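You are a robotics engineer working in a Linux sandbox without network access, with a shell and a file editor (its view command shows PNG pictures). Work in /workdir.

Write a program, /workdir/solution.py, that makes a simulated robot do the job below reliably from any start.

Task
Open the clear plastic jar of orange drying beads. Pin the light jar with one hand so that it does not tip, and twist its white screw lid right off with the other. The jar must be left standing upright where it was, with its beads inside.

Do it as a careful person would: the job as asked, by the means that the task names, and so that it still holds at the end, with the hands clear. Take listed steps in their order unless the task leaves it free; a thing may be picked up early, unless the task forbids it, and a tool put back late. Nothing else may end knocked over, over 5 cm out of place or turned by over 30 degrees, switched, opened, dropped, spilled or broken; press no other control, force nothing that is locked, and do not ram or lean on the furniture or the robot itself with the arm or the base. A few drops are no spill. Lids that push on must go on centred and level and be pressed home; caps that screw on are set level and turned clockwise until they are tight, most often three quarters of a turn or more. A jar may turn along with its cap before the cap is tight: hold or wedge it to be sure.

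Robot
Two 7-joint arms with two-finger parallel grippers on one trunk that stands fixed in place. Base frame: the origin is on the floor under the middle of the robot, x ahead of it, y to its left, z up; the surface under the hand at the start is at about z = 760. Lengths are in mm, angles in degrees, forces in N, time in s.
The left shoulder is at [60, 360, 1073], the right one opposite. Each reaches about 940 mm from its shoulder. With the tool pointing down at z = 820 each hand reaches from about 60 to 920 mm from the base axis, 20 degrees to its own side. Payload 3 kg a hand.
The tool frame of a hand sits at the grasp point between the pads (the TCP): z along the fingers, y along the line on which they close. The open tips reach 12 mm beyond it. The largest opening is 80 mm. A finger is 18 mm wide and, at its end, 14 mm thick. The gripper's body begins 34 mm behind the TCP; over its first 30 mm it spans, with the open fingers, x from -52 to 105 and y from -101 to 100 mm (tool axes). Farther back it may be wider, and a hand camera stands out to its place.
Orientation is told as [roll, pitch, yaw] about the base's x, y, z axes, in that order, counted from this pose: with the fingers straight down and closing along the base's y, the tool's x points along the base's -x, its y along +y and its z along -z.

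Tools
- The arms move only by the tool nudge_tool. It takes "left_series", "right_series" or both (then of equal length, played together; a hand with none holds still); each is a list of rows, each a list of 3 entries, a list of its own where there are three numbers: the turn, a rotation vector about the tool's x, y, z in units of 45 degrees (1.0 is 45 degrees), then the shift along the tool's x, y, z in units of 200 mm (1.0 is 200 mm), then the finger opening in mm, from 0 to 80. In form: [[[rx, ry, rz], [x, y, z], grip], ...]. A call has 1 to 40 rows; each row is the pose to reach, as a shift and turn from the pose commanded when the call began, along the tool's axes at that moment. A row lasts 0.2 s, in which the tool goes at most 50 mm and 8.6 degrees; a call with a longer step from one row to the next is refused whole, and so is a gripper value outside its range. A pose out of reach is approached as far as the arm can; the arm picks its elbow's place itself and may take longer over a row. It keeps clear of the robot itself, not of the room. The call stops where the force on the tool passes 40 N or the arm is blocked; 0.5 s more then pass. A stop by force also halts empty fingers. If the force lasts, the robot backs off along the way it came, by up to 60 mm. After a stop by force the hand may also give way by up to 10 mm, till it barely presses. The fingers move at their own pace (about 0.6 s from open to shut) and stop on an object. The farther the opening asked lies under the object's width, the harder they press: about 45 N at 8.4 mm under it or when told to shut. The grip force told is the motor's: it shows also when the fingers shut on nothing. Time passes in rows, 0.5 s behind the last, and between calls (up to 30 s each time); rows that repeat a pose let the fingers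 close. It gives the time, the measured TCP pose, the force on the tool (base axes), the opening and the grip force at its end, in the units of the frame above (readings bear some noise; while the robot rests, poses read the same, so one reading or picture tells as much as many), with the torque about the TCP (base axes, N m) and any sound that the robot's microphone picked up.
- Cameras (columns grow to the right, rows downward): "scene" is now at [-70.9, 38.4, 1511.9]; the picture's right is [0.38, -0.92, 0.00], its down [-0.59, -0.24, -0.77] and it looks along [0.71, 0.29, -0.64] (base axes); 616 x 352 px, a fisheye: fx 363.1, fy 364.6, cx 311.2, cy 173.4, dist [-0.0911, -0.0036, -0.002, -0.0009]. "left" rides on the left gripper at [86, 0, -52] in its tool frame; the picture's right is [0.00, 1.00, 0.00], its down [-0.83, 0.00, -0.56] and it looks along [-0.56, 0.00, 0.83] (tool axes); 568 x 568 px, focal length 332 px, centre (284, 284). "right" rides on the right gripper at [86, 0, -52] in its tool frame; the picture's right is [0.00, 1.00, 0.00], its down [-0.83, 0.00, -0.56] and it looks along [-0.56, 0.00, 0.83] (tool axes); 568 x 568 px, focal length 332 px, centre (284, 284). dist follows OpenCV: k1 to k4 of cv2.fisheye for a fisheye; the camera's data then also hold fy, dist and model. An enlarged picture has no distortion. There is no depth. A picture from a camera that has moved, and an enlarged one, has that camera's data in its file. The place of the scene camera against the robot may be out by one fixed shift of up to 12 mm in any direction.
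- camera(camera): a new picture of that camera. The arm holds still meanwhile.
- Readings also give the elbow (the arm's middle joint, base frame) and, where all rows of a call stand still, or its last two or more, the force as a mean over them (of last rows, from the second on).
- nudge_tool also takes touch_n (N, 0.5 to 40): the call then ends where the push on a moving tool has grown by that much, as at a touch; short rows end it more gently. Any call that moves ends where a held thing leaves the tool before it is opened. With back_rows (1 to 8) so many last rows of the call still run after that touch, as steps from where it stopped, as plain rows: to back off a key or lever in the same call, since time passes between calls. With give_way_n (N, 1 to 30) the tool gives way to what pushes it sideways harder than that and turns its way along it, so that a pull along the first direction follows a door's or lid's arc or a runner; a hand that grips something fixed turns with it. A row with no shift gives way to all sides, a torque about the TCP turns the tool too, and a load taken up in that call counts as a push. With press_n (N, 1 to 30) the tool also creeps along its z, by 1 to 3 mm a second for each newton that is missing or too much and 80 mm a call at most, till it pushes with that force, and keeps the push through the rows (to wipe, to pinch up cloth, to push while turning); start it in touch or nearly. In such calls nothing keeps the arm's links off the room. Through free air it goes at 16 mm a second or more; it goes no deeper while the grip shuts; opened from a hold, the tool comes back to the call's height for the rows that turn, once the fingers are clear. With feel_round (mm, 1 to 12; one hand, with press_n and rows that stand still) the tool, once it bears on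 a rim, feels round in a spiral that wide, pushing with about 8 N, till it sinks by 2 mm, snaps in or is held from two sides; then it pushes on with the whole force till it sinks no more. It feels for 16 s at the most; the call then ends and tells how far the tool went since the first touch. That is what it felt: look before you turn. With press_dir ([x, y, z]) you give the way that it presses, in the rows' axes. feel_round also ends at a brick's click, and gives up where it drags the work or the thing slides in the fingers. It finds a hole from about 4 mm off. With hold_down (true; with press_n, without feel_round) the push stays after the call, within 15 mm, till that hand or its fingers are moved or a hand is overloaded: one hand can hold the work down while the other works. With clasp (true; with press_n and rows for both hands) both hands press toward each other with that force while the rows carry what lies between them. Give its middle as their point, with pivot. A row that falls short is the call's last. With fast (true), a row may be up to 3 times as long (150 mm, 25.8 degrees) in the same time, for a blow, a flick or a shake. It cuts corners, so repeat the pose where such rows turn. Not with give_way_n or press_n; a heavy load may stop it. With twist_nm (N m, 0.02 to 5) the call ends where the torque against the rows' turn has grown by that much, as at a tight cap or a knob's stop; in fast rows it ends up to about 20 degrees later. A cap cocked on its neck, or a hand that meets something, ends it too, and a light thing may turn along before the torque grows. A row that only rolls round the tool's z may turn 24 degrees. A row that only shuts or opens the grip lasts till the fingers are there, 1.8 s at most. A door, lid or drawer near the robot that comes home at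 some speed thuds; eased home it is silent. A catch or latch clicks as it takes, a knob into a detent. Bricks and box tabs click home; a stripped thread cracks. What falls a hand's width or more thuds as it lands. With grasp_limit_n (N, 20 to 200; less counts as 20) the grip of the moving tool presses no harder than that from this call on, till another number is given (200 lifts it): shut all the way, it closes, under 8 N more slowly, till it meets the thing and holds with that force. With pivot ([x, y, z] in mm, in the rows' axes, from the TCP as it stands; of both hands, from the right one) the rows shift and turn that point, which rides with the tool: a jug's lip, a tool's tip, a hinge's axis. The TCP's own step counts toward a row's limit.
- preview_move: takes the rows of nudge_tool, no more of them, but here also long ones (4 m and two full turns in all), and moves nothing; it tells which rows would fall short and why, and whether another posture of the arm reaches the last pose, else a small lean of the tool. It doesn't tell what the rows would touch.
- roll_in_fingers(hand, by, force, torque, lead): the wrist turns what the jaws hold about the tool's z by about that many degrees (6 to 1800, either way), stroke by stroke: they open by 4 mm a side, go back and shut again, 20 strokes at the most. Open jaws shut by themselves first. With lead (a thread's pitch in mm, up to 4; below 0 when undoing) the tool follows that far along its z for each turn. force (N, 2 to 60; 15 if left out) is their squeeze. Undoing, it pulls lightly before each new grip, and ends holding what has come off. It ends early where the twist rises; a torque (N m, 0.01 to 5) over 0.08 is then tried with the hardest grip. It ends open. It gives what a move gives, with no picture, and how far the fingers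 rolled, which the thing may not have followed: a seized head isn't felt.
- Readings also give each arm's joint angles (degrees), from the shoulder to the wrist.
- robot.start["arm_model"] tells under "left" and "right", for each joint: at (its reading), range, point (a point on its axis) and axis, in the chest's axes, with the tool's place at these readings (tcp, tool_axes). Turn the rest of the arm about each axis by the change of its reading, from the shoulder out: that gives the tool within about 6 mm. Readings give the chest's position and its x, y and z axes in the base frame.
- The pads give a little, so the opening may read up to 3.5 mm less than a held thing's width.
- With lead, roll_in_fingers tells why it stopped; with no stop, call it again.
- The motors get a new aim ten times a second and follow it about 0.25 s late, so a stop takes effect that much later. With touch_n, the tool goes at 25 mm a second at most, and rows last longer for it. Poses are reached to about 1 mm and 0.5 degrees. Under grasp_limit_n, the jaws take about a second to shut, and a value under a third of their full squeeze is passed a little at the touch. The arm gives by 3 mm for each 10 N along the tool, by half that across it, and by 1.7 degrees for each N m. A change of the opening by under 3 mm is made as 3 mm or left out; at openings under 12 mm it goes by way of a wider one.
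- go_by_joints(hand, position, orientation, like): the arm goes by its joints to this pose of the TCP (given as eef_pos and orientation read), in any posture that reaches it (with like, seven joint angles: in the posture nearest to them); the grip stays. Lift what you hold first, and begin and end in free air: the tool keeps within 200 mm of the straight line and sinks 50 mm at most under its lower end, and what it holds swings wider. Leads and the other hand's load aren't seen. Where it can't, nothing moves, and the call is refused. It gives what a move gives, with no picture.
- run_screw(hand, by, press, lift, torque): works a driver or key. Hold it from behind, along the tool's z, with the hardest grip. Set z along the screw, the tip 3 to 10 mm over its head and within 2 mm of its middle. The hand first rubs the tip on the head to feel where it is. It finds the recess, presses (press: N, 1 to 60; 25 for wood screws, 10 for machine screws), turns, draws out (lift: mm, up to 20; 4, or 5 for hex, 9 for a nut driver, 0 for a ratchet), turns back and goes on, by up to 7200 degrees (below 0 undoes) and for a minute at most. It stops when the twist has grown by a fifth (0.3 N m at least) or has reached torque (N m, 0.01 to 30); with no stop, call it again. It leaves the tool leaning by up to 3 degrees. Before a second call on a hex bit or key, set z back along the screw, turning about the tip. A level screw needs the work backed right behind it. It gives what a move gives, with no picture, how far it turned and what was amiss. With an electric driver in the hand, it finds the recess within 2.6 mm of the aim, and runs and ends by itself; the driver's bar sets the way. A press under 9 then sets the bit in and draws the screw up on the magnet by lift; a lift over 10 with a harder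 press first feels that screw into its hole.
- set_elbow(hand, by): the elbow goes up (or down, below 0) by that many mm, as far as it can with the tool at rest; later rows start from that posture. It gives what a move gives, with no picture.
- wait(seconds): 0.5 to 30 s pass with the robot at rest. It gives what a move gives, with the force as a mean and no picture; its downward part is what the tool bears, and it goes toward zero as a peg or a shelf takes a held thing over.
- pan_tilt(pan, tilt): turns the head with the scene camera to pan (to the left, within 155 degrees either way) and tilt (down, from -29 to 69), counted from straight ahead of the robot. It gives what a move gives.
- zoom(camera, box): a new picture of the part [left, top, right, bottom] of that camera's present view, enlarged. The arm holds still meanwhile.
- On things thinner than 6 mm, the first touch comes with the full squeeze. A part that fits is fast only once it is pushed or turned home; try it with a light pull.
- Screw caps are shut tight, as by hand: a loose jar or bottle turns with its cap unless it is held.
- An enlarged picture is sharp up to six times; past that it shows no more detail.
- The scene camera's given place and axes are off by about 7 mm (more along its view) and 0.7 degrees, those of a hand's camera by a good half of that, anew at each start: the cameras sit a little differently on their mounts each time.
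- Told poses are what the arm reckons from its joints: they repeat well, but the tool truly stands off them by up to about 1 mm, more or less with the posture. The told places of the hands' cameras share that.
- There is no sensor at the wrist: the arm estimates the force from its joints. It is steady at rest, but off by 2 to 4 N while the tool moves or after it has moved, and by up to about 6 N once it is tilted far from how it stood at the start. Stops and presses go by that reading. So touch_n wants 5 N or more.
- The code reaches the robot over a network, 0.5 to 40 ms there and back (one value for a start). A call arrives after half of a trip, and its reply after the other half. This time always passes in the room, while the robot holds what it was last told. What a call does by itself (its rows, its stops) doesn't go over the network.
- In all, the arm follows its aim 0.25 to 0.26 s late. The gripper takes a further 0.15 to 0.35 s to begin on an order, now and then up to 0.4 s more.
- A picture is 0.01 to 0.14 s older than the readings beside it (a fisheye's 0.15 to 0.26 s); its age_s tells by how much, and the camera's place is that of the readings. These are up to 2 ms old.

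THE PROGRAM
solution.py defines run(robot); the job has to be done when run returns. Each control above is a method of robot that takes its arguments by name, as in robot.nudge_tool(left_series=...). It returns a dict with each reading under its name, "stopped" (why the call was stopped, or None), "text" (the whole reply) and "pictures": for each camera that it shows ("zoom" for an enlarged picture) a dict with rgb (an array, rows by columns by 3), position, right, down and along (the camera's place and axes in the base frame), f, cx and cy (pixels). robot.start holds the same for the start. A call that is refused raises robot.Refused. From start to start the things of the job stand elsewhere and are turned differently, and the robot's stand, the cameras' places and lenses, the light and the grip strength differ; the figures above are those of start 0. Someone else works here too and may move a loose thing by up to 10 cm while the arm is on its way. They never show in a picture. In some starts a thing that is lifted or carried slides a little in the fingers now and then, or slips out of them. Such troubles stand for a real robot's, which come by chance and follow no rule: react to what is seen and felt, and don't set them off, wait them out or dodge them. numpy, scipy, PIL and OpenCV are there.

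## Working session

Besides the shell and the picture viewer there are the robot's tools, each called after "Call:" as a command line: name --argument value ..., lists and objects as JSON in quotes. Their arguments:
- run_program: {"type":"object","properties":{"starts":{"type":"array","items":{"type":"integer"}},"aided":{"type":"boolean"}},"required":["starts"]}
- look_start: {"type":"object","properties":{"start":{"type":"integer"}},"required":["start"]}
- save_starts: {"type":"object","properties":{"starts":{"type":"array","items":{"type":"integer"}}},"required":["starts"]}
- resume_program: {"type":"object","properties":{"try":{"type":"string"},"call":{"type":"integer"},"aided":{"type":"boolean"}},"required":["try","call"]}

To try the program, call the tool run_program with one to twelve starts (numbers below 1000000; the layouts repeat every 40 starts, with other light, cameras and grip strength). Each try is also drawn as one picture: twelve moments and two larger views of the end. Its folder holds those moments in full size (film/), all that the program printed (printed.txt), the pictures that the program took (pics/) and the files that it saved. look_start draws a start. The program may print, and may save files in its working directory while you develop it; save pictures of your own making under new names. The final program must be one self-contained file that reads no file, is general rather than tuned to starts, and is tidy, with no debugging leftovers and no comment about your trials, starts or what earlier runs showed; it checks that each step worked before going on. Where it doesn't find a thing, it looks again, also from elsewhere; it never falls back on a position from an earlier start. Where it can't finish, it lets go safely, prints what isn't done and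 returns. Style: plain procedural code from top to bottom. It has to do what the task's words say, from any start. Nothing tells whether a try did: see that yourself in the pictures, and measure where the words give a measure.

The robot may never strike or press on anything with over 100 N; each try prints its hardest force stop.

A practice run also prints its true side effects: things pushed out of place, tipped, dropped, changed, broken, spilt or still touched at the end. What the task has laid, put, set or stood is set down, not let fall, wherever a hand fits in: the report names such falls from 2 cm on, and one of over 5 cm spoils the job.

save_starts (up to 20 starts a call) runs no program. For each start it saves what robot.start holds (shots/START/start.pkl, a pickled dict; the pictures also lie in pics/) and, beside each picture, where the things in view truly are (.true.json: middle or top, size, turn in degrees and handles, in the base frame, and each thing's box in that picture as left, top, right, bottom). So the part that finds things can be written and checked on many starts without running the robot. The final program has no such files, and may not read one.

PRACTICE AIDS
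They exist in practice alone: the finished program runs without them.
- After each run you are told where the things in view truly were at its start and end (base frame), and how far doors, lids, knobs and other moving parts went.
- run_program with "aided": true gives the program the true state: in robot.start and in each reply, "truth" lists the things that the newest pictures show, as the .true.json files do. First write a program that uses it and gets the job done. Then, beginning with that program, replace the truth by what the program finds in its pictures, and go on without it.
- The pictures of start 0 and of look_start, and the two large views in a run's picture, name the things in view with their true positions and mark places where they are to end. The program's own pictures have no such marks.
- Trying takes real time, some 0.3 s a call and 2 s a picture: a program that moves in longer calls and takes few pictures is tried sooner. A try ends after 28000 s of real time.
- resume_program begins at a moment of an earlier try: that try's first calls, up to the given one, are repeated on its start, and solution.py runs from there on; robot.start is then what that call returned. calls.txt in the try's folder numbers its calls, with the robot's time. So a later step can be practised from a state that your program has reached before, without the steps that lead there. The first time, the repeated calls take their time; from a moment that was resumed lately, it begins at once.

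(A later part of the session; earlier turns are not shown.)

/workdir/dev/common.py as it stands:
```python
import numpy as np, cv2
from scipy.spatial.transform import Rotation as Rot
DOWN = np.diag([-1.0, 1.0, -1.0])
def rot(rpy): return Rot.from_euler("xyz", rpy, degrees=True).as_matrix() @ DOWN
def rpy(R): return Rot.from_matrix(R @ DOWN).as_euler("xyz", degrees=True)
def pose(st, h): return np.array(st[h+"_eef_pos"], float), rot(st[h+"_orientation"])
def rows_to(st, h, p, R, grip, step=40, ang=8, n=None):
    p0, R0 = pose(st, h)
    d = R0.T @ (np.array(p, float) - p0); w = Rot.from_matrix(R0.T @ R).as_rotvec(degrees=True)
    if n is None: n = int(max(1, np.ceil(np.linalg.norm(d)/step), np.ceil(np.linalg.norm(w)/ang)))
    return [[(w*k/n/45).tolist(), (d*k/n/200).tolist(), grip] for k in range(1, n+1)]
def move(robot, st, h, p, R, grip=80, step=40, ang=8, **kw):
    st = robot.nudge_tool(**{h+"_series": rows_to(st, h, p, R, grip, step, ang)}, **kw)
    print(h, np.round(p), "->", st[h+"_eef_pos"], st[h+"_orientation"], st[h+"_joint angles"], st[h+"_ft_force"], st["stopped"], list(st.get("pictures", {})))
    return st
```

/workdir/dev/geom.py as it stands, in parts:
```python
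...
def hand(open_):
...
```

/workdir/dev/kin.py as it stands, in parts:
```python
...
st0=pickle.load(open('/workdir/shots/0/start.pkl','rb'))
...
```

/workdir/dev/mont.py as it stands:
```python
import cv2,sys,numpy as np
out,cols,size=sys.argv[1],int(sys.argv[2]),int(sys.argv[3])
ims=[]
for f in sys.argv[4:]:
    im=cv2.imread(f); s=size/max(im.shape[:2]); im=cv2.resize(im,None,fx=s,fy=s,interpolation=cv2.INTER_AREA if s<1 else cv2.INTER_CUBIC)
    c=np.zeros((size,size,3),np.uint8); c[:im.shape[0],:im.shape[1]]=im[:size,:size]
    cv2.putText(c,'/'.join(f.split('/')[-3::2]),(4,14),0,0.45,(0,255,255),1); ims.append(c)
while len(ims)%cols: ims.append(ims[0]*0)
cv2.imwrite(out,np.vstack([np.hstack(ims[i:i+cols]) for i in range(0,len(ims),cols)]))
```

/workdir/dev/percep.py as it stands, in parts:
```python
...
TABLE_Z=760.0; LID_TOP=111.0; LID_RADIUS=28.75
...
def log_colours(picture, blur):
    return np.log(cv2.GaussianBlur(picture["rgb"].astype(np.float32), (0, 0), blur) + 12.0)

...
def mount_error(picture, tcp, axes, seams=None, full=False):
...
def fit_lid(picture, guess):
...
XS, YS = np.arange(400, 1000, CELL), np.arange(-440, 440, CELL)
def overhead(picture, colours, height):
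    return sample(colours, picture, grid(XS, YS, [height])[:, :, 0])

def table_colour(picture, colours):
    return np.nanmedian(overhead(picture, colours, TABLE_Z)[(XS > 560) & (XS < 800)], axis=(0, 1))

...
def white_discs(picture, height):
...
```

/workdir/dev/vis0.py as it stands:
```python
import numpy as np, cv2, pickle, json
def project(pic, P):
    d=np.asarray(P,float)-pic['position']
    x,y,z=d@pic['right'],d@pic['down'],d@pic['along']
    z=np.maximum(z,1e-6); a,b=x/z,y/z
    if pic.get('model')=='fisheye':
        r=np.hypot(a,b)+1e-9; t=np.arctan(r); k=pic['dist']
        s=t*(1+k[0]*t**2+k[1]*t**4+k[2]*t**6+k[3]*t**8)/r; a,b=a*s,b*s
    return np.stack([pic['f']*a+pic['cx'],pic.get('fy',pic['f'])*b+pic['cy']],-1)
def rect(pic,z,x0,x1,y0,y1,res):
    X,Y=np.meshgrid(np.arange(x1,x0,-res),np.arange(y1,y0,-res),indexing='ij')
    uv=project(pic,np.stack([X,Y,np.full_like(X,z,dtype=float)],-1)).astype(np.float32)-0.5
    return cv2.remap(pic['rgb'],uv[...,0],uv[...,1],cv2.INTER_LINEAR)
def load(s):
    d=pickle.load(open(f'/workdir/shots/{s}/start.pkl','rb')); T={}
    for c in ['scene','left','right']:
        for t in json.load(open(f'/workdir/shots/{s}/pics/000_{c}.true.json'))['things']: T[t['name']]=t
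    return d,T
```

```bash
cd /workdir/dev; python cover.py; python - <<'E'
from kin import *
for h in ('left','right'): print(st0['arm_model'][h]['range'])
from vis0 import load
for s in range(0,40,3):
    d,T=load(s); print(s,d['left_eef_pos'],d['left_orientation'],d['right_eef_pos'],d['right_orientation'],d['chest position'])
E
```

```text
30 55 60 30 near 22 [100, 30, 70, 100, 150, 160, 70, 70, 10, 70, 100, 140, 60, 10, 70, 30, 150, 130]
30 55 60 30 both 31 [100, 70, 100, 150, 160, 70, 140, 60, 150]
30 55 60 45 near 25 [80, 10, 40, 70, 120, 130, 50, 50, 50, 80, 110, 40, 40, 130, 100]
30 55 60 45 both 33 [80, 40, 70, 120, 130, 110, 130]
33 60 60 40 near 26 [70, 40, 70, 120, 130, 40, 50, 40, 70, 110, 40, 40, 120, 100]
33 60 60 40 both 33 [70, 40, 70, 120, 130, 110, 120]
33 60 45 40 near 26 [40, 10, 40, 90, 100, 10, 20, 20, 50, 80, 10, 10, 100, 70]
33 60 45 40 both 35 [10, 90, 100, 80, 100]
[[-164.0, 164.0], [-99.0, 99.0], [-164.0, 164.0], [6.0, 174.0], [-164.0, 164.0], [-33.0, 179.0], [-209.0, 119.0]]
[[-164.0, 164.0], [-99.0, 99.0], [-164.0, 164.0], [6.0, 174.0], [-164.0, 164.0], [-33.0, 179.0], [-209.0, 119.0]]
0 [559.2, 270.5, 1089.4] [0.0, 0.0, 0.0] [610.3, -253.8, 1018.4] [0.0, 0.0, 0.1] [-0.1, -0.1, 1073.1]
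3 [487.9, 218.7, 1041.0] [0.0, 0.0, 0.0] [609.5, -249.7, 1054.6] [0.0, 0.0, 0.1] [0.2, -0.0, 1073.1]
6 [547.6, 279.8, 1010.0] [0.0, 0.0, 0.0] [591.6, -225.3, 1054.2] [0.0, 0.0, -0.1] [0.1, 0.1, 1073.2]
9 [593.8, 129.0, 1047.1] [0.0, 0.0, 0.0] [445.1, -274.6, 1062.5] [-0.2, 0.0, 0.0] [-0.2, 0.2, 1072.9]
12 [633.5, 283.5, 1008.0] [0.0, 0.0, 0.0] [597.2, -348.9, 1069.5] [-0.1, 0.0, 0.0] [-0.1, -0.0, 1072.9]
15 [496.5, 286.5, 1108.4] [0.0, 0.0, 0.0] [536.5, -181.1, 1005.6] [0.0, 0.0, 0.0] [-0.1, -0.2, 1073.0]
18 [611.9, 224.7, 1062.4] [0.0, 0.0, 0.0] [520.2, -272.0, 1047.4] [0.0, 0.0, 0.0] [-0.1, 0.1, 1072.9]
21 [419.8, 344.8, 1059.4] [0.0, 0.0, 0.0] [604.7, -125.5, 1010.6] [0.0, 0.0, 0.0] [-0.0, -0.0, 1073.0]
24 [406.8, 59.0, 1102.3] [0.0, -0.1, 0.1] [446.2, -302.0, 1034.1] [0.0, 0.0, 0.1] [0.0, 0.1, 1073.0]
27 [406.3, 60.1, 1059.0] [0.0, 0.0, 0.0] [502.5, -411.2, 1030.1] [0.0, 0.0, 0.0] [-0.1, 0.1, 1073.1]
30 [572.8, 152.1, 1028.6] [0.0, 0.0, 0.0] [439.9, -296.5, 1044.7] [0.0, 0.0, 0.0] [-0.0, 0.1, 1073.0]
33 [555.3, 215.8, 1002.9] [0.0, 0.0, 0.0] [538.9, -224.3, 1018.4] [0.0, 0.0, 0.1] [0.0, -0.1, 1073.1]
36 [675.0, 120.3, 1011.7] [0.0, 0.0, 0.0] [412.5, -317.5, 1021.3] [0.0, 0.0, 0.0] [0.1, 0.0, 1073.0]
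39 [406.7, 54.3, 1074.9] [0.0, 0.0, 0.0] [505.3, -271.3, 1031.4] [0.0, 0.0, -0.1] [0.0, 0.0, 1073.1]
```

View /tmp/m.png

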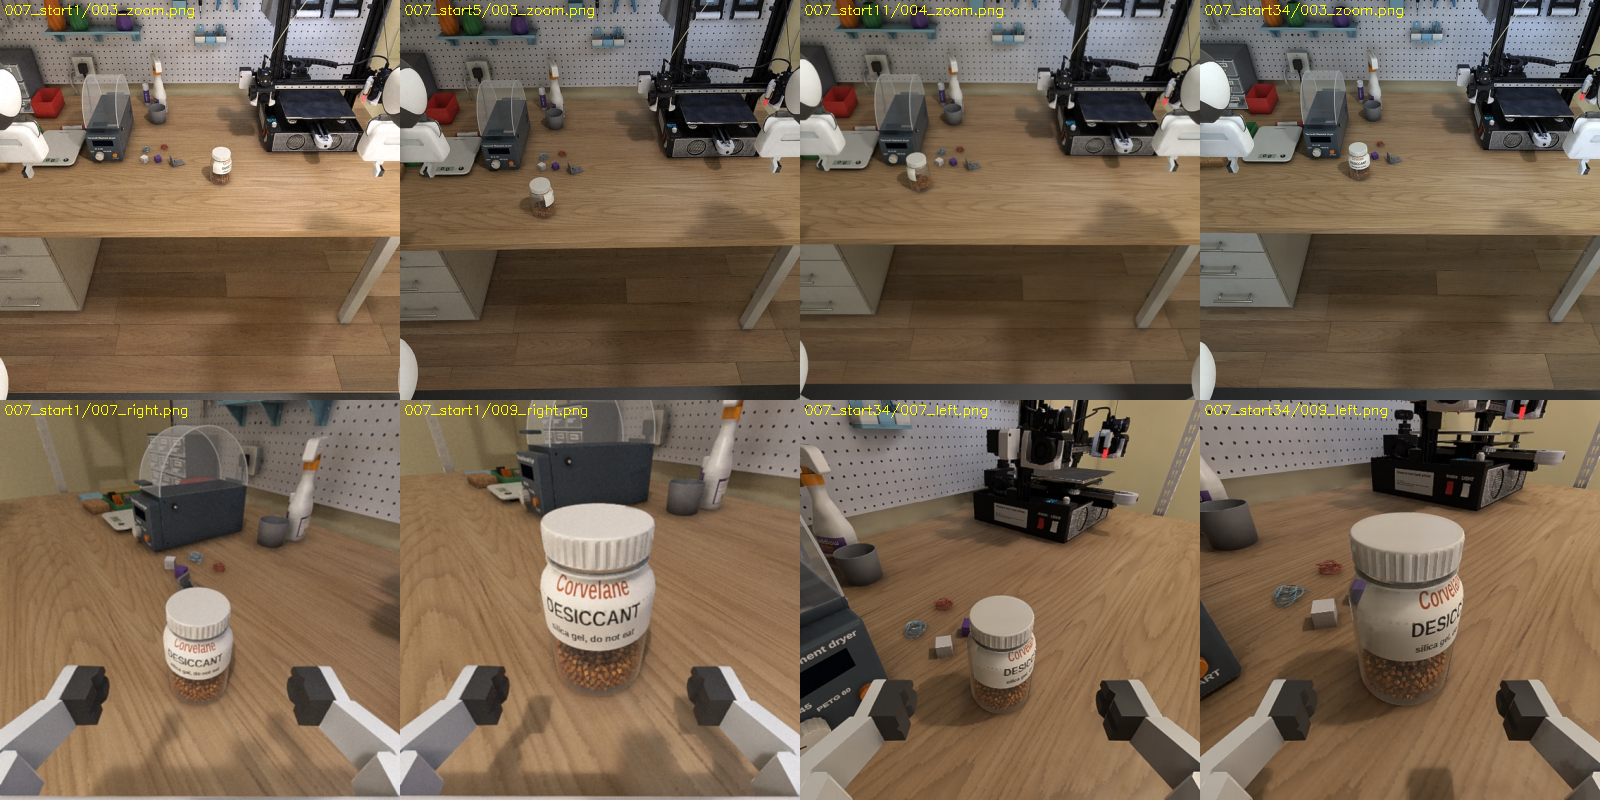

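```bash
cd /workdir/dev; cat > t4.py <<'E'
from geom import *
Rh=rot([0,88,0]); H=hand(68)@Rh.T+np.array([0,0,821.])-5*Rh[:,2]; tree=cKDTree(H); print('lowest',H[:,2].min())
for al in (30,):
  for op in (80,72,57):
    print('opening',op,'vertical | along tool')
    for phi in (0,20,30,40,48,52,56):
        R=rot([0,-al,phi]); P=hand(op)@R.T+np.array([0,0,867.5])-3*R[:,2]
        print(phi,[int(tree.query(P+[0,0,dz])[0].min()) for dz in (0,3,10,18,25,35,45,60,80)],[int(tree.query(P-d*R[:,2])[0].min()) for d in (10,18,25,35,45,60,80,100)])
E
python t4.py
cat > t5.py <<'E'
from percep import *
import json,pickle,glob,warnings
warnings.simplefilter('ignore')
np.set_printoptions(suppress=True,precision=2,linewidth=200)
def pic(f):
    j=json.load(open(f+'.json')); j={k:(np.array(v) if isinstance(v,list) else v) for k,v in j.items()}; j['rgb']=cv2.imread(f+'.png')[...,::-1].copy(); return j
b='/workdir/runs/006_start0/pics/'
p=pic(b+'006_left'); print({k:v for k,v in p.items() if k!='rgb'})
R=rot([-5.4, 88.1, 99.7]); t,s=mount_error(p,np.array([557.9,103.4,822.6]),R,full=True); print(t,s)
p2=pic(b+'009_left'); R2=rot([10.7, 87.9, 115.9]); print(mount_error(p2,np.array([583.0, 7.4, 819.1]),R2,full=True))
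for n in ['006','009','012','016','025','036','047','058','070','103']:
    p=pic(b+n+'_left'); p['position']=p['position']+R2@t
    c,q=fit_lid(p,[586,0,871.]); print(n,c,round(q,2))
for f in sorted(glob.glob('/workdir/runs/007*/data.pkl')):
    o=pickle.load(open(f,'rb')); h=o['hand']
    for k in ('look','near'):
        p=o[k]['pictures'][h]; tp,R=pose(o[k+'_st'],h); p=dict(p,position=p['position']+R@mount_error(p,tp,R))
        c=np.r_[o['jar'],871.]
        w=white_discs(p,871.)[0]
        print(k,w[0]-c[:2],round(w[1],2),[round(fit_lid(p,c+d)[1],2) for d in ([0,0,0],[10,0,0],[0,12,0],[-20,10,0],[30,0,0],[0,-40,0],[60,0,0],[0,80,0],[-50,-50,0])])
E
python t5.py
```

```text
lowest 770.6719533400245
opening 80 vertical | along tool
0 [25, 28, 35, 42, 48, 46, 43, 44, 51] [34, 41, 47, 57, 64, 70, 81, 95]
20 [23, 26, 33, 40, 38, 33, 29, 30, 40] [32, 39, 46, 50, 52, 58, 70, 85]
30 [21, 24, 30, 35, 32, 27, 22, 23, 35] [31, 39, 44, 44, 45, 51, 64, 79]
40 [17, 20, 27, 28, 25, 20, 16, 16, 30] [27, 34, 38, 38, 39, 44, 57, 73]
48 [16, 19, 25, 22, 19, 14, 10, 12, 26] [25, 31, 31, 32, 33, 38, 51, 68]
52 [15, 18, 22, 19, 16, 11, 7, 9, 23] [24, 28, 28, 29, 30, 35, 48, 65]
56 [14, 17, 18, 16, 12, 8, 4, 6, 21] [23, 25, 25, 25, 27, 31, 45, 62]
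opening 72 vertical | along tool
0 [25, 28, 35, 42, 48, 44, 41, 42, 50] [34, 41, 47, 57, 62, 68, 80, 94]
20 [23, 26, 33, 40, 37, 32, 28, 29, 39] [32, 39, 46, 49, 51, 57, 69, 85]
30 [23, 25, 31, 35, 31, 26, 22, 23, 35] [32, 39, 44, 44, 45, 51, 64, 79]
40 [19, 21, 28, 28, 25, 20, 16, 16, 30] [28, 36, 38, 38, 39, 44, 57, 73]
48 [17, 20, 25, 22, 19, 14, 10, 12, 26] [26, 31, 32, 32, 33, 38, 51, 68]
52 [16, 19, 22, 19, 16, 11, 7, 9, 24] [25, 28, 29, 29, 30, 35, 48, 65]
56 [15, 18, 18, 16, 13, 9, 4, 7, 23] [23, 25, 26, 26, 27, 31, 45, 62]
opening 57 vertical | along tool
0 [25, 28, 35, 42, 45, 41, 38, 38, 47] [34, 41, 47, 57, 60, 66, 78, 93]
20 [23, 26, 33, 40, 37, 32, 28, 28, 39] [32, 40, 46, 49, 51, 57, 69, 84]
30 [24, 27, 33, 34, 31, 26, 22, 23, 35] [32, 39, 44, 44, 45, 51, 64, 79]
40 [21, 24, 30, 28, 25, 20, 16, 16, 31] [30, 37, 38, 38, 39, 44, 57, 73]
48 [19, 21, 25, 22, 19, 15, 11, 12, 28] [28, 31, 32, 33, 33, 38, 51, 68]
52 [18, 21, 22, 19, 16, 13, 8, 10, 27] [27, 28, 29, 30, 30, 35, 48, 65]
56 [17, 19, 18, 16, 13, 11, 7, 9, 25] [23, 25, 26, 27, 28, 32, 45, 62]
{'position': array([545. , 150.2, 911. ]), 'right': array([-0.97, -0.26, -0.  ]), 'down': array([-0.15,  0.57, -0.81]), 'along': array([ 0.21, -0.78, -0.59]), 'f': 332.2, 'cx': 284.0, 'cy': 284.0, 'age_s': 0.035}
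[-3.8  1.4  5.4] 0.74564075
(array([-4. ,  1.6,  5.6]), np.float32(0.72707736))
006 [585.57   1.52 871.82] 0.25
009 [585.36   1.67 871.24] 0.46
012 [584.75   1.56 871.53] 0.47
016 [585.62   0.35 870.72] 0.55
025 [585.85   1.18 873.26] 0.65
036 [585.84   1.13 874.12] 0.65
047 [586.04   1.09 874.96] 0.61
058 [586.74   1.89 876.91] 0.53
070 [587.2    1.87 876.91] 0.51
103 [584.07   3.5  869.61] 0.32
look [-4.  0.] 0.88 [np.float32(0.56), np.float32(0.21), np.float32(0.15), np.float32(0.11), np.float32(0.07), np.float32(0.16), np.float32(0.1), np.float32(0.18), np.float32(0.28)]
near [-2.  0.] 0.9 [np.float32(0.6), np.float32(0.38), np.float32(0.32), np.float32(0.15), np.float32(0.15), np.float32(0.18), np.float32(0.24), np.float32(0.23), np.float32(0.28)]
look [-1.  2.] 0.93 [np.float32(0.55), np.float32(0.28), np.float32(0.29), np.float32(0.3), np.float32(0.1), np.float32(0.05), np.float32(0.09), np.float32(0.2), np.float32(0.06)]
near [-3.  0.] 0.94 [np.float32(0.49), np.float32(0.24), np.float32(0.32), np.float32(0.2), np.float32(0.11), np.float32(0.17), np.float32(0.11), np.float32(0.2), np.float32(0.1)]
look [-2.  2.] 0.94 [np.float32(0.63), np.float32(0.22), np.float32(0.33), np.float32(0.25), np.float32(0.09), np.float32(0.07), np.float32(0.12), np.float32(0.23), np.float32(0.08)]
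near [-2.  2.] 0.93 [np.float32(0.57), np.float32(0.19), np.float32(0.37), np.float32(0.29), np.float32(0.07), np.float32(0.19), np.float32(0.1), np.float32(0.22), np.float32(0.16)]
look [-4. -1.] 0.94 [np.float32(0.59), np.float32(0.16), np.float32(0.29), np.float32(0.34), np.float32(0.1), np.float32(0.06), np.float32(0.17), np.float32(0.18), np.float32(0.08)]
near [-4.  1.] 0.93 [np.float32(0.57), np.float32(0.29), np.float32(0.38), np.float32(0.21), np.float32(0.15), np.float32(0.14), np.float32(0.25), np.float32(0.2), np.float32(0.07)]
```

```bash
cd /workdir/dev; cat > t6.py <<'E'
from percep import *
import pickle,glob,warnings
warnings.simplefilter('ignore')
out=[]
for f in sorted(glob.glob('/workdir/runs/007*/data.pkl')):
    o=pickle.load(open(f,'rb')); picture=o['scene']['pictures']['zoom']
    jar=white_discs(picture,871.)[0][0]; print(jar-o['jar'])
    colours = log_colours(picture, 1.2)
    view = overhead(picture, colours, TABLE_Z) - table_colour(picture, colours)
    light=view.mean(axis=2)
    tint=np.linalg.norm(view-light[...,None],axis=2)
    prof=np.nanmedian(light,axis=1); step=ndimage.gaussian_filter1d(prof,2,order=1)
    edge=XS[np.argmax(np.where(XS<jar[0],step,0))]
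    print(edge,np.round(np.sort(step[XS<jar[0]])[-1],3),np.round(np.abs(step[(XS<jar[0]-30)&(np.abs(XS-edge)>20)]).max(),3))
    rgb=overhead(picture,picture['rgb'].astype(np.float32),TABLE_Z)
    out.append(np.hstack([np.nan_to_num(rgb)[::-1,::-1,::-1],np.repeat(np.nan_to_num(tint*1000).clip(0,255)[::-1,::-1,None],3,2),np.repeat(((tint<0.12)&(np.abs(light)<0.6))[::-1,::-1,None]*255,3,2)]))
cv2.imwrite('/tmp/m.png',np.vstack(out).astype(np.uint8))
E
python t6.py
```

```text
[ 0. -6.]
556.0 0.097 0.012
[23. 12.]
524.0 0.094 0.016
[ 14. -10.]
562.0 0.085 0.01
[ 0. -3.]
512.0 0.087 0.011
```

View /tmp/m.png

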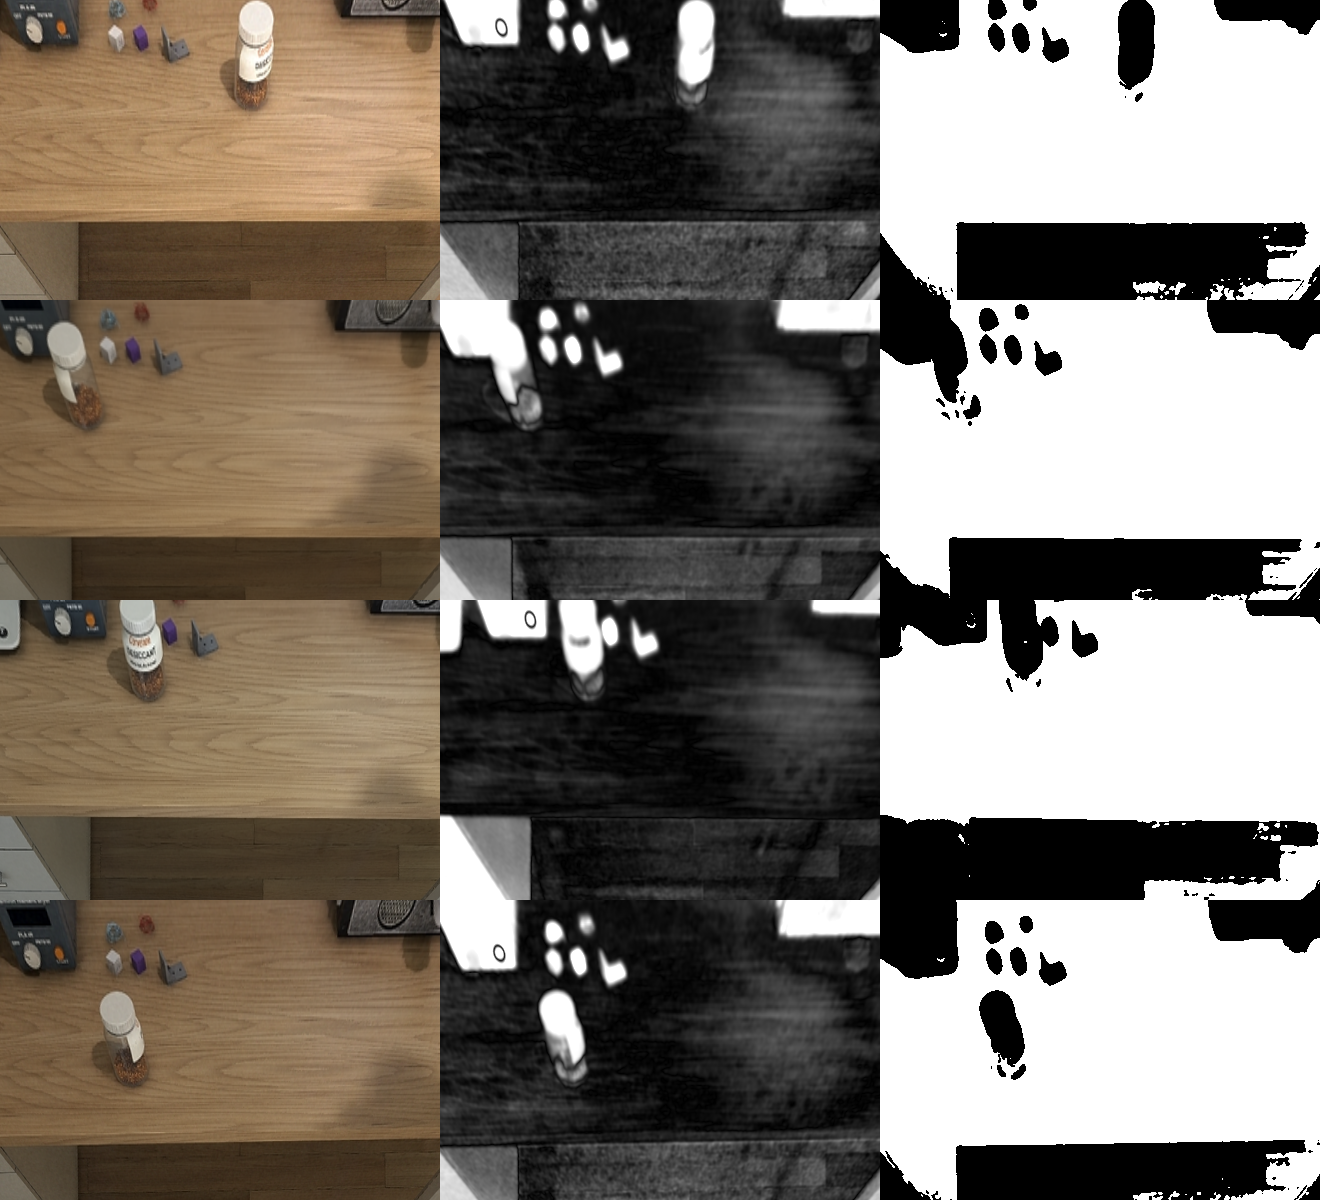

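```bash
cd /workdir; python dev/mont.py /tmp/m2.png 4 400 runs/006_start0/pics/{006,009,012,016,025,047,070,103}_left.png
```

```text
(no output)
```

View /tmp/m2.png

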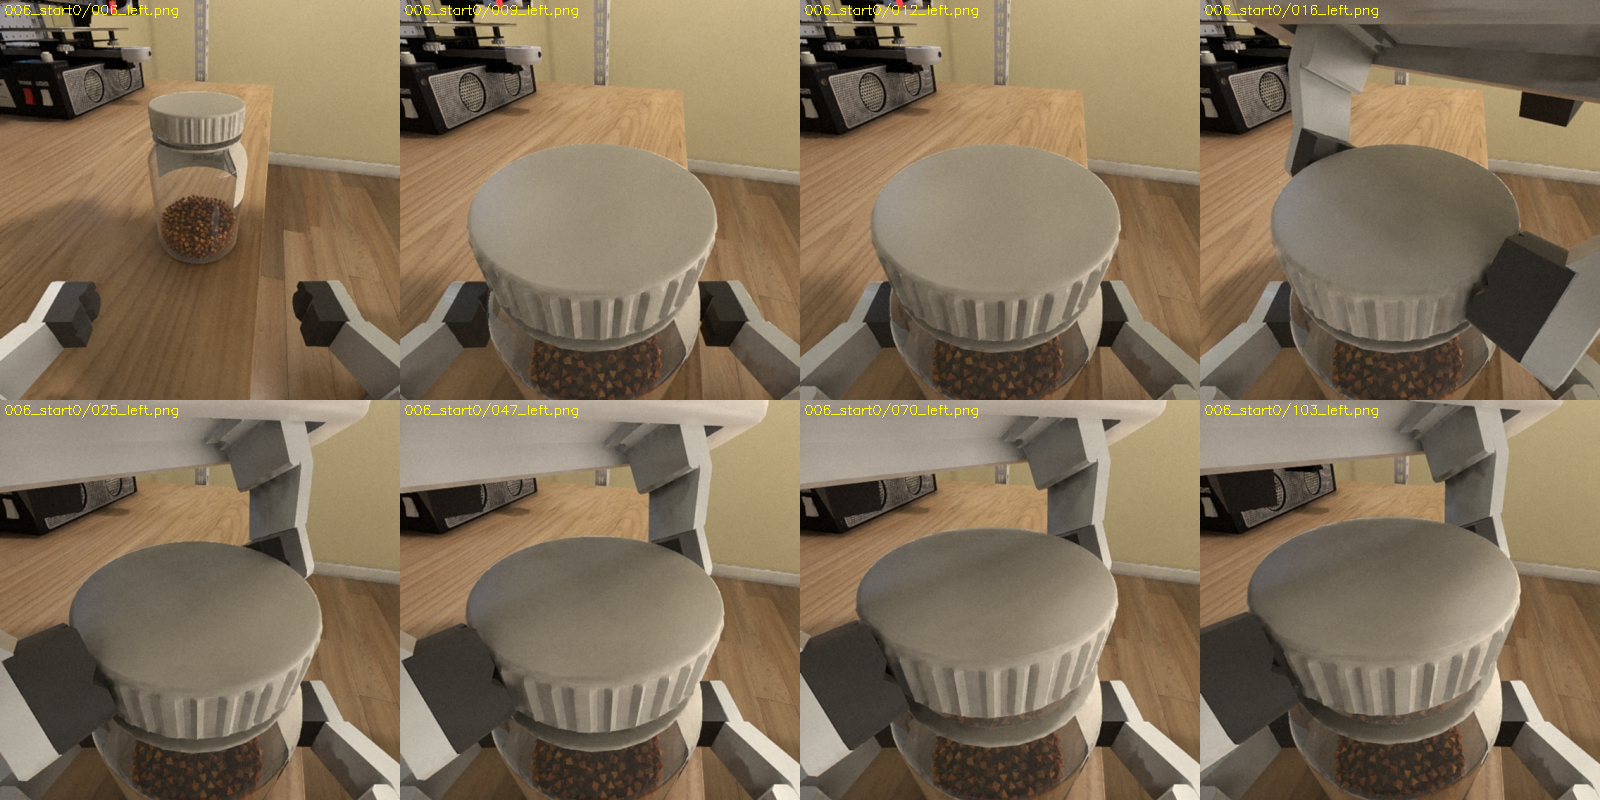

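```bash
cd /workdir; cat > solution.py <<'E'
"""Open the jar of drying beads: one hand pins the jar, the other twists the lid off and lays it down."""
import cv2
import numpy as np
from scipy import ndimage
from scipy.spatial.transform import Rotation

# The bench and the jar (mm)
TABLE_Z = 760.0
LID_TOP = TABLE_Z + 111.0
LID_HEIGHT = 15.0
LID_RADIUS = 28.75
JAR_RADIUS = 34.0
THREAD_RISE = 3.0

# The robot (mm, degrees, N)
SIDE = {"left": 1, "right": -1}
OTHER = {"left": "right", "right": "left"}
OPEN, SHUT = 80, 0
REACH = 700.0
HOLD_Z = TABLE_Z + 61.0
TWIST_Z = LID_TOP - 3.5
LEAN = 30.0
HOLDING_POSTURE = [-5, 25, 15, 120, 115, 75, 15]
PARKED_POSTURE = [5, -15, 0, 130, 0, 60, 0]
UP = np.array([0.0, 0.0, 1.0])

# Overhead maps of the bench
CELL = 2.0
XS, YS = np.arange(400, 1000, CELL), np.arange(-440, 440, CELL)
RING = np.array([[np.cos(a), np.sin(a), 0] for a in np.linspace(0, 2 * np.pi, 48, endpoint=False)])

readings = {}


class Trouble(Exception):
    """A step did not work."""


# ---------------------------------------------------------------- poses

def tool_axes(orientation):
    return Rotation.from_euler("xyz", orientation, degrees=True).as_matrix() @ np.diag([-1.0, 1.0, -1.0])


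def orientation_of(axes):
    return Rotation.from_matrix(axes @ np.diag([-1.0, 1.0, -1.0])).as_euler("xyz", degrees=True)


def pose_of(hand):
    return np.array(readings[hand + "_eef_pos"], float), tool_axes(readings[hand + "_orientation"])


def force_on(hand):
    return np.array(readings[hand + "_ft_force"], float)


def parked_pose(hand):
    return np.array([470.0, 400.0 * SIDE[hand], TABLE_Z + 310]), tool_axes([0, 0, 0])


def holding_pose(jar, bearing, back=0.0, up=0.0):
    """Level round the jar's body, camera on top. The hand lies toward `bearing` as seen from the jar."""
    axes = tool_axes([0, 88, bearing])
    return np.append(jar, HOLD_Z + up) - (5 + back) * axes[:, 2], axes


def twisting_pose(lid, height, bearing, back=0.0):
    """Pads on the lid's rim, the hand leaning toward `bearing` so that it passes the other hand's camera."""
    axes = tool_axes([0, -LEAN, bearing - 180])
    return np.append(lid, height) - (3 + back) * axes[:, 2], axes


def in_reach(hand, pose, spare=0.0):
    """Whether the last wrist bend (207 mm behind the TCP, 88 mm off its axis) is near enough to the shoulder."""
    position, axes = pose
    arm = position - 207 * axes[:, 2] - [60, 360 * SIDE[hand], 1073]
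    across = arm - (arm @ axes[:, 2]) * axes[:, 2]
    return np.linalg.norm(arm - 88 * across / np.linalg.norm(across)) <= REACH - spare


# ---------------------------------------------------------------- moves

def rows_for(start, waypoints):
    origin, frame = start
    return [[(Rotation.from_matrix(frame.T @ axes).as_rotvec(degrees=True) / 45).tolist(),
             (frame.T @ (position - origin) / 200).tolist(), grip] for position, axes, grip in waypoints]


def line(start, end, grip, step=35.0, least=1):
    shift = end[0] - start[0]
    turn = Rotation.from_matrix(start[1].T @ end[1]).as_rotvec()
    count = int(np.ceil(max(least, min(40, np.linalg.norm(shift) / step), np.degrees(np.linalg.norm(turn)) / 8)))
    return [(start[0] + share * shift, start[1] @ Rotation.from_rotvec(share * turn).as_matrix(), grip)
            for share in np.arange(1, count + 1) / count]


def play(robot, hand, start, waypoints, **options):
    """Run waypoints from the pose `start`; return why the call stopped, or None."""
    readings.update(robot.nudge_tool(**{hand + "_series": rows_for(start, waypoints)}, **options))
    log(hand, len(waypoints), options)
    return readings["stopped"]


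def move(robot, hand, pose, grip, step=35.0, **options):
    start = pose_of(hand)
    stopped = play(robot, hand, start, line(start, pose, grip, step), **options)
    if stopped or np.linalg.norm(pose_of(hand)[0] - pose[0]) > 8:
        raise Trouble(f"the {hand} hand did not get to its place ({stopped or 'out of reach'})")


def swing_to(robot, hand, pose, posture):
    readings.update(robot.go_by_joints(hand=hand, position=pose[0].tolist(),
                                       orientation=orientation_of(pose[1]).tolist(), like=posture))
    log(hand, "joints", readings[hand + "_joint angles"])
    if readings["stopped"]:
        raise Trouble(f"the {hand} arm was stopped ({readings['stopped']})")


def set_grip(robot, hand, grip, **options):
    pose = pose_of(hand)
    play(robot, hand, pose, [(*pose, grip)] * 3, **options)


def holds(hand, radius):
    return abs(readings[hand + "_grip_width"] - (2 * radius - 1)) < 3.5 and readings[hand + "_finger_force"] > 8


def park(robot):
    readings.update(robot.nudge_tool(**{
        hand + "_series": rows_for(pose_of(hand), line(pose_of(hand), parked_pose(hand), OPEN, least=24))
        for hand in SIDE}))
    if readings["stopped"]:
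        raise Trouble(f"the hands did not get out of the way ({readings['stopped']})")


def withdraw(robot, hand):
    """Open the hand, draw it back along its fingers and up, and park it."""
    if np.linalg.norm(pose_of(hand)[0] - parked_pose(hand)[0]) < 10:
        return
    set_grip(robot, hand, OPEN)
    position, axes = pose_of(hand)
    if position[2] < LID_TOP + 50:
        position = position - 70 * axes[:, 2] + 10 * UP
        move(robot, hand, (position, axes), OPEN, step=15)
    move(robot, hand, (np.append(position[:2], TABLE_Z + 250), axes), OPEN)
    swing_to(robot, hand, parked_pose(hand), PARKED_POSTURE)


# ---------------------------------------------------------------- pictures

def grid(*axes):
    return np.stack(np.meshgrid(*axes, indexing="ij"), axis=-1)


def log_colours(picture, blur=0.8):
    return np.log(cv2.GaussianBlur(picture["rgb"].astype(np.float32), (0, 0), blur) + 12.0)


def sample(image, picture, points):
    """The image's values where these points of the room appear; NaN outside it."""
    rays = points - picture["position"]
    depth = np.maximum(rays @ picture["along"], 1.0)
    maps = [picture["f"] * (rays @ picture[axis]) / depth + picture[centre] - 0.5
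            for axis, centre in (("right", "cx"), ("down", "cy"))]
    values = cv2.remap(image, *[m.astype(np.float32).reshape(len(m), -1) for m in maps],
                       cv2.INTER_LINEAR, borderValue=(np.nan,) * 3)
    return values.reshape(depth.shape + image.shape[2:])


def overhead(image, picture, height):
    return sample(image, picture, grid(XS, YS, [height])[:, :, 0])


def against_wood(picture):
    """Log colours counted from the bench's own, which takes out the light and the camera's cast."""
    colours = log_colours(picture)
    return colours - np.nanmedian(overhead(colours, picture, TABLE_Z)[(XS > 560) & (XS < 800)], axis=(0, 1))


def head_picture(robot, pan=0, tilt=44):
    readings.update(robot.pan_tilt(pan=pan, tilt=tilt))
    return robot.zoom(camera="scene", box=[140, 3, 480, 343])["pictures"]["zoom"]


def hand_picture(robot, hand):
    """A picture from the open hand, its place corrected by where the seams of the finger pads appear."""
    picture = robot.camera(camera=hand)["pictures"][hand]
    tcp, axes = pose_of(hand)
    seam = np.vstack([np.linspace([9, 48.9, -5], [9, 48.9, 8], 10), np.linspace([8, 48, -6], [-7.5, 48, -6], 10)])
    seam = np.vstack([seam, seam * [1, -1, 1]])
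    outward = np.sign(seam) * [0, 0.6, 0]
    grey = log_colours(picture).mean(axis=2)
    best = np.zeros(3)
    for reach, step in ((12, 0.8), (1.2, 0.2)):
        steps = np.arange(-reach, reach + step / 2, step)
        shifts = (best + grid(steps, steps, steps)).reshape(-1, 1, 3)
        finger = sample(grey, picture, tcp + (seam + outward - shifts) @ axes.T)
        pad = sample(grey, picture, tcp + (seam - outward - shifts) @ axes.T)
        best = shifts[np.nan_to_num(np.tanh(finger - pad)).mean(axis=1).argmax(), 0]
    note("mount", best)
    return dict(picture, position=picture["position"] + axes @ best)


def white_discs(picture, height):
    """Level, even, pale discs of the lid's size at this height, as (score, place), best first."""
    view = np.nan_to_num(overhead(against_wood(picture), picture, height))
    pale = np.clip((view[..., 2] - view[..., 0]) / 0.25, 0, 1) * np.clip((view[..., 2] + 0.2) / 0.3, 0, 1)
    width = 2 * int((LID_RADIUS - 5) / CELL) + 1
    disc = cv2.getStructuringElement(cv2.MORPH_ELLIPSE, (width, width)).astype(np.float32)
    disc /= disc.sum()
    variance = np.maximum(cv2.filter2D(view ** 2, -1, disc) - cv2.filter2D(view, -1, disc) ** 2, 0).sum(axis=2)
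    rim = []
    for direction in RING[::2, :2]:
        inner, outer = (np.roll(view, np.round(-radius * direction / CELL).astype(int), axis=(0, 1))
                        for radius in (LID_RADIUS - 3.5, LID_RADIUS + 3.5))
        rim.append(np.tanh(np.linalg.norm(inner - outer, axis=2) / 0.4))
    score = np.mean(rim, axis=0) * cv2.filter2D(pale, -1, disc) ** 2 * np.exp(-variance / 0.25 ** 2)
    peaks = np.argwhere((score == ndimage.maximum_filter(score, 15)) & (score > 0.25))
    return sorted(((score[i, j], np.array([XS[i], YS[j]])) for i, j in peaks), key=lambda disc: -disc[0])


def bead_share(picture, jar):
    """How much of the near side of a jar's foot at this place is redder than the bench."""
    toward = np.append(picture["position"][:2] - jar, 0)
    toward /= np.linalg.norm(toward)
    offsets = grid(np.linspace(-18, 18, 25), np.linspace(6, 22, 12))
    points = np.append(jar, TABLE_Z) + 24 * toward + offsets @ np.array([np.cross(toward, UP), UP])
    seen = sample(against_wood(picture), picture, points)
    return np.mean(seen[..., 0] - seen[..., 1] > 0.06)


def find_jar(picture):
    """Where a white lid stands over orange beads, or None."""
    found = [(score * bead_share(picture, place), place) for score, place in white_discs(picture, LID_TOP)[:8]]
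    note("jar?", [(round(float(s), 2), p.tolist()) for s, p in found if s > 0.02])
    score, place = max(found, key=lambda jar: jar[0], default=(0, None))
    return place if score > 0.25 else None


def fit_lid(picture, guess, height):
    """The lid's middle to about a millimetre, from the rim of its top."""
    colours = log_colours(picture)
    camera = picture["position"]
    centre = np.append(guess, height)
    for reach, depth, step, gap in ((5, 12, 1.0, 1.2), (1.5, 3, 0.25, 0.5)):
        ray = (centre - camera) / np.linalg.norm(centre - camera)
        steps = np.arange(-reach, reach + step / 2, step)
        offsets = grid(steps, steps, np.arange(-depth, depth + step, 2 * step)).reshape(-1, 1, 3)
        centres = centre + offsets @ np.array([[1, 0, 0], [0, 1, 0], ray])
        inner = sample(colours, picture, centres + (LID_RADIUS - gap) * RING)
        outer = sample(colours, picture, centres + (LID_RADIUS + gap) * RING)
        score = np.nan_to_num(np.tanh(np.linalg.norm(inner - outer, axis=-1) / 0.5)).mean(axis=1)
        centre = centres[score.argmax(), 0]
    note("fit", centre, round(float(score.max()), 2), (camera + (centre - camera) * (height - camera[2]) / (centre[2] - camera[2]))[:2])
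    return (camera + (centre - camera) * (height - camera[2]) / (centre[2] - camera[2]))[:2]


def map_bench(picture, jar):
    """The x of the bench's front edge, and each cell's distance from anything on it but the jar."""
    view = overhead(against_wood(picture), picture, TABLE_Z)
    light = view.mean(axis=2)
    rise = np.nan_to_num(ndimage.gaussian_filter1d(np.nanmedian(light, axis=1), 2, order=1))
    edge = XS[np.argmax(np.where(XS < jar[0], rise, 0))]
    bare = np.linalg.norm(view - light[..., None], axis=2) < 0.15
    bare[XS < edge + 20] = True
    camera = picture["position"]
    for height in np.linspace(TABLE_Z, LID_TOP, 8):
        hidden = camera[:2] + (jar - camera[:2]) * (camera[2] - TABLE_Z) / (camera[2] - height)
        bare |= np.linalg.norm(grid(XS, YS) - hidden, axis=2) < JAR_RADIUS + 14
    bare = ~ndimage.binary_opening(~bare, iterations=2)
    return edge, CELL * ndimage.distance_transform_edt(bare)


def room_at(room, place):
    return ndimage.map_coordinates(room, (place - [XS[0], YS[0]])[:, None] / CELL, order=1)[0]


# ---------------------------------------------------------------- planning

def holding_bearing(holder, jar):
    """As far round toward its own side as the holder reaches, which leaves the near side to the other hand."""
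    side = SIDE[holder]
    to_shoulder = np.degrees(np.arctan2(360 - side * jar[1], 60 - jar[0])) % 360
    bearings = [side * (to_shoulder - swing) for swing in range(35, -1, -5)]
    return next((bearing for bearing in bearings if in_reach(holder, holding_pose(jar, bearing))), bearings[-1])


def stroke_bearings(holder, jar, bearing, spare=0.0):
    """The twisting hand's bearings in one anticlockwise stroke, across from the holder and within reach."""
    bearings = np.sort(bearing + 180 - SIDE[holder] * np.arange(50, -31, -8))
    return [b for b in bearings if in_reach(OTHER[holder], twisting_pose(jar, TWIST_Z, b), spare)]


def workable(holder, jar, spare=0.0):
    bearing = holding_bearing(holder, jar)
    return in_reach(holder, holding_pose(jar, bearing)) and len(stroke_bearings(holder, jar, bearing, spare)) >= 7


def choose_holder(jar, room):
    near = "left" if jar[1] > 0 else "right"
    if not workable(near, jar, 10) and workable(OTHER[near], jar, 10) and room_at(room, jar) > 150:
        return OTHER[near]
    return near


def work_place(holder, jar, edge, room):
    """The nearest bare place where both hands reach the jar."""
    shifts = grid(np.arange(-300, 1, 10), np.arange(-200, 201, 10)).reshape(-1, 2)
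    for place in jar + shifts[np.argsort(np.linalg.norm(shifts, axis=1))]:
        if place[0] > edge + 70 and room_at(room, place) > 80 and workable(holder, place, 10):
            return place
    raise Trouble("there is no bare place where both hands reach the jar")


def lid_places(twister, jar, home, edge, room):
    """Bare places for the lid on the twisting hand's side, the best first."""
    side = SIDE[twister]
    beside = side * max(side * jar[1], side * home[1])
    places = grid(jar[0] + np.arange(-180, 181, 20), beside + side * np.arange(120, 261, 20)).reshape(-1, 2)
    margins = np.array([min(1.5 * (place[0] - edge), room_at(room, place), room_at(room, place + [0, 90 * side]), 150)
                        * in_reach(twister, twisting_pose(place, TABLE_Z, 90 * side), 10) for place in places])
    order = np.argsort(0.2 * np.linalg.norm(places - jar, axis=1) - margins)
    return places[order][margins[order] > 70]


# ---------------------------------------------------------------- steps

def survey(robot):
    for pan, tilt in ((0, 44), (15, 40), (-15, 40), (0, 52)):
        picture = head_picture(robot, pan, tilt)
        jar = find_jar(picture)
        if jar is not None:
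            return (jar, *map_bench(picture, jar))
    raise Trouble("the jar is not to be seen")


def take_hold(robot, holder, jar):
    """Close in on the jar, looking again on the way, and grip it. Return its place and the hand's bearing."""
    views = [(120, 115), (55, 50)]
    stage = 0
    for _ in range(8):
        bearing = holding_bearing(holder, jar)
        move(robot, holder, holding_pose(jar, bearing, *views[stage]), OPEN, step=25)
        picture = hand_picture(robot, holder)
        seen = find_jar(picture)
        if seen is None and stage == 0:
            break
        moved = np.inf if seen is None else np.linalg.norm(seen - jar)
        if seen is not None:
            jar = fit_lid(picture, seen, LID_TOP)
        if stage == 1 and moved < 8:
            move(robot, holder, holding_pose(jar, bearing), OPEN, step=10, touch_n=10)
            set_grip(robot, holder, SHUT, grasp_limit_n=35)
            if not holds(holder, JAR_RADIUS):
                raise Trouble("the jar is not between the fingers")
            position, axes = pose_of(holder)
            return jar + axes[:2, 1] * ((position[:2] - jar) @ axes[:2, 1]), bearing
        if stage == 1:
            move(robot, holder, (pose_of(holder)[0] + 65 * UP, pose_of(holder)[1]), OPEN)
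        stage = 1 if stage == 0 and moved < 40 else 0
    raise Trouble("the jar is not where it was seen")


def shift_jar(robot, holder, place, bearing):
    """Carry the jar just clear of the bench and stand it at the place."""
    position, axes = pose_of(holder)
    move(robot, holder, (position + 5 * UP, axes), SHUT, step=3)
    move(robot, holder, holding_pose(place, bearing, up=5), SHUT, step=10)
    start = pose_of(holder)
    play(robot, holder, start, line(start, holding_pose(place, bearing), SHUT, step=1.5), touch_n=6)
    if not holds(holder, JAR_RADIUS):
        raise Trouble("the jar slipped from the fingers")


def twist_off(robot, holder, lid, bearings):
    """Turn the lid stroke by stroke until a short lift no longer pulls on the jar."""
    twister = OTHER[holder]
    sweep = bearings[-1] - bearings[0]
    lid, turned = lid.copy(), 0.0

    def pose(bearing, lift=0.0):
        rise = THREAD_RISE * min(1.0, (turned + bearing - bearings[0]) / 320)
        return twisting_pose(lid, TWIST_Z + rise + lift, bearing)

    move(robot, twister, twisting_pose(lid, TWIST_Z, bearings[0], back=120), OPEN)
    move(robot, twister, pose(bearings[0]), OPEN, step=10, touch_n=12)
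    while turned < 1080:
        readings.update(robot.wait(seconds=0.5))
        unloaded = force_on(holder)
        start = pose_of(twister)
        set_grip(robot, twister, SHUT, grasp_limit_n=35)
        if not (holds(twister, LID_RADIUS) and holds(holder, JAR_RADIUS)):
            raise Trouble("the hands have no hold of the lid and the jar")
        if play(robot, twister, start, [(*pose(b), SHUT) for b in bearings + bearings[-1:] * 2]):
            raise Trouble(f"the twist was stopped ({readings['stopped']})")
        load = force_on(holder) - unloaded
        note("load", turned + sweep, load)
        start = pose(bearings[-1])
        if turned + sweep >= 270:
            play(robot, twister, start, [(*pose(bearings[-1], lift), SHUT) for lift in (2.5, 5, 7, 7, 7, 7)])
            start = pose(bearings[-1], 7)
            note("pull", force_on(holder) - unloaded, pose_of(twister)[0] - start[0])
            if (force_on(holder) - unloaded)[2] < 4:
                return
        play(robot, twister, start, [(*pose(bearings[-1]), grip) for grip in (SHUT, SHUT, 72, 72)])
        lid -= 0.15 * load[:2]
        height = TWIST_Z + THREAD_RISE * min(1.0, (turned + sweep) / 320)
        turned += sweep
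        if play(robot, twister, pose_of(twister), [(*twisting_pose(lid, height, b), 72) for b in bearings[-2::-1]]):
            raise Trouble(f"the swing back was stopped ({readings['stopped']})")
    raise Trouble("the lid does not come loose")


def lay_lid_down(robot, twister, places):
    """Lift the loose lid off the neck, carry it aside and lower it till it touches the bench."""
    position, axes = pose_of(twister)
    move(robot, twister, (position + 14 * UP, axes), SHUT, step=4, touch_n=10)
    bearing = 90 * SIDE[twister]
    while len(places):
        place = places[0]
        move(robot, twister, twisting_pose(place, TWIST_Z + 24, bearing), SHUT, step=20)
        move(robot, twister, twisting_pose(place, TABLE_Z + 35, bearing), SHUT, step=20)
        start = pose_of(twister)
        touched = play(robot, twister, start, line(start, twisting_pose(place, TABLE_Z + 4, bearing), SHUT, step=2),
                       touch_n=6)
        if not holds(twister, LID_RADIUS):
            raise Trouble("the lid slipped from the fingers")
        if touched and pose_of(twister)[0][2] < TABLE_Z + 25:
            return place
        move(robot, twister, twisting_pose(place, TWIST_Z + 24, bearing), SHUT, step=20)
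        places = places[np.linalg.norm(places - place, axis=1) > 60]
    raise Trouble("there is no bare place for the lid")


def run(robot):
    readings.update(robot.start)
    park(robot)
    jar, edge, room = survey(robot)
    holder = choose_holder(jar, room)
    twister = OTHER[holder]
    note("survey", jar, edge, room_at(room, jar), holder)
    swing_to(robot, holder, holding_pose(jar, holding_bearing(holder, jar), 130, 190), HOLDING_POSTURE)
    home, home_bearing = jar, bearing = take_hold(robot, holder, jar)
    if not workable(holder, jar):
        place = work_place(holder, jar, edge, room)
        note("shift", place - jar)
        shift_jar(robot, holder, place, holding_bearing(holder, place))
        set_grip(robot, holder, OPEN)
        jar, bearing = take_hold(robot, holder, place)
    note("held", jar, bearing, stroke_bearings(holder, jar, bearing)[::4])
    twist_off(robot, holder, jar, stroke_bearings(holder, jar, bearing))
    place = lay_lid_down(robot, twister, lid_places(twister, jar, home, edge, room))
    note("laid", place, pose_of(twister)[0])
    withdraw(robot, twister)
    if jar is not home:
        shift_jar(robot, holder, home, home_bearing)
    set_grip(robot, holder, OPEN)
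    move(robot, holder, holding_pose(home, home_bearing, 120, 115), OPEN, step=15)
    hand_picture(robot, holder)
    withdraw(robot, holder)
    picture = head_picture(robot)
    note("end", find_jar(picture), [(round(float(s), 2), (p - place).tolist()) for s, p in white_discs(picture, TABLE_Z + LID_HEIGHT)[:3]])


def note(*things):
    with np.printoptions(precision=1, suppress=True):
        print(*things, file=open("log.txt", "a"))


def log(hand, *things):
    r = readings
    note("  ", r["time"], hand, *things, r[hand + "_eef_pos"], "w", r[hand + "_grip_width"], r[hand + "_finger_force"], "F", r[hand + "_ft_force"],
         "| other F", r[OTHER[hand] + "_ft_force"], r[OTHER[hand] + "_ft_torque"][2], r[OTHER[hand] + "_grip_width"], r["stopped"] or "")
E
python -c "import solution"
```

```text
(no output)
```

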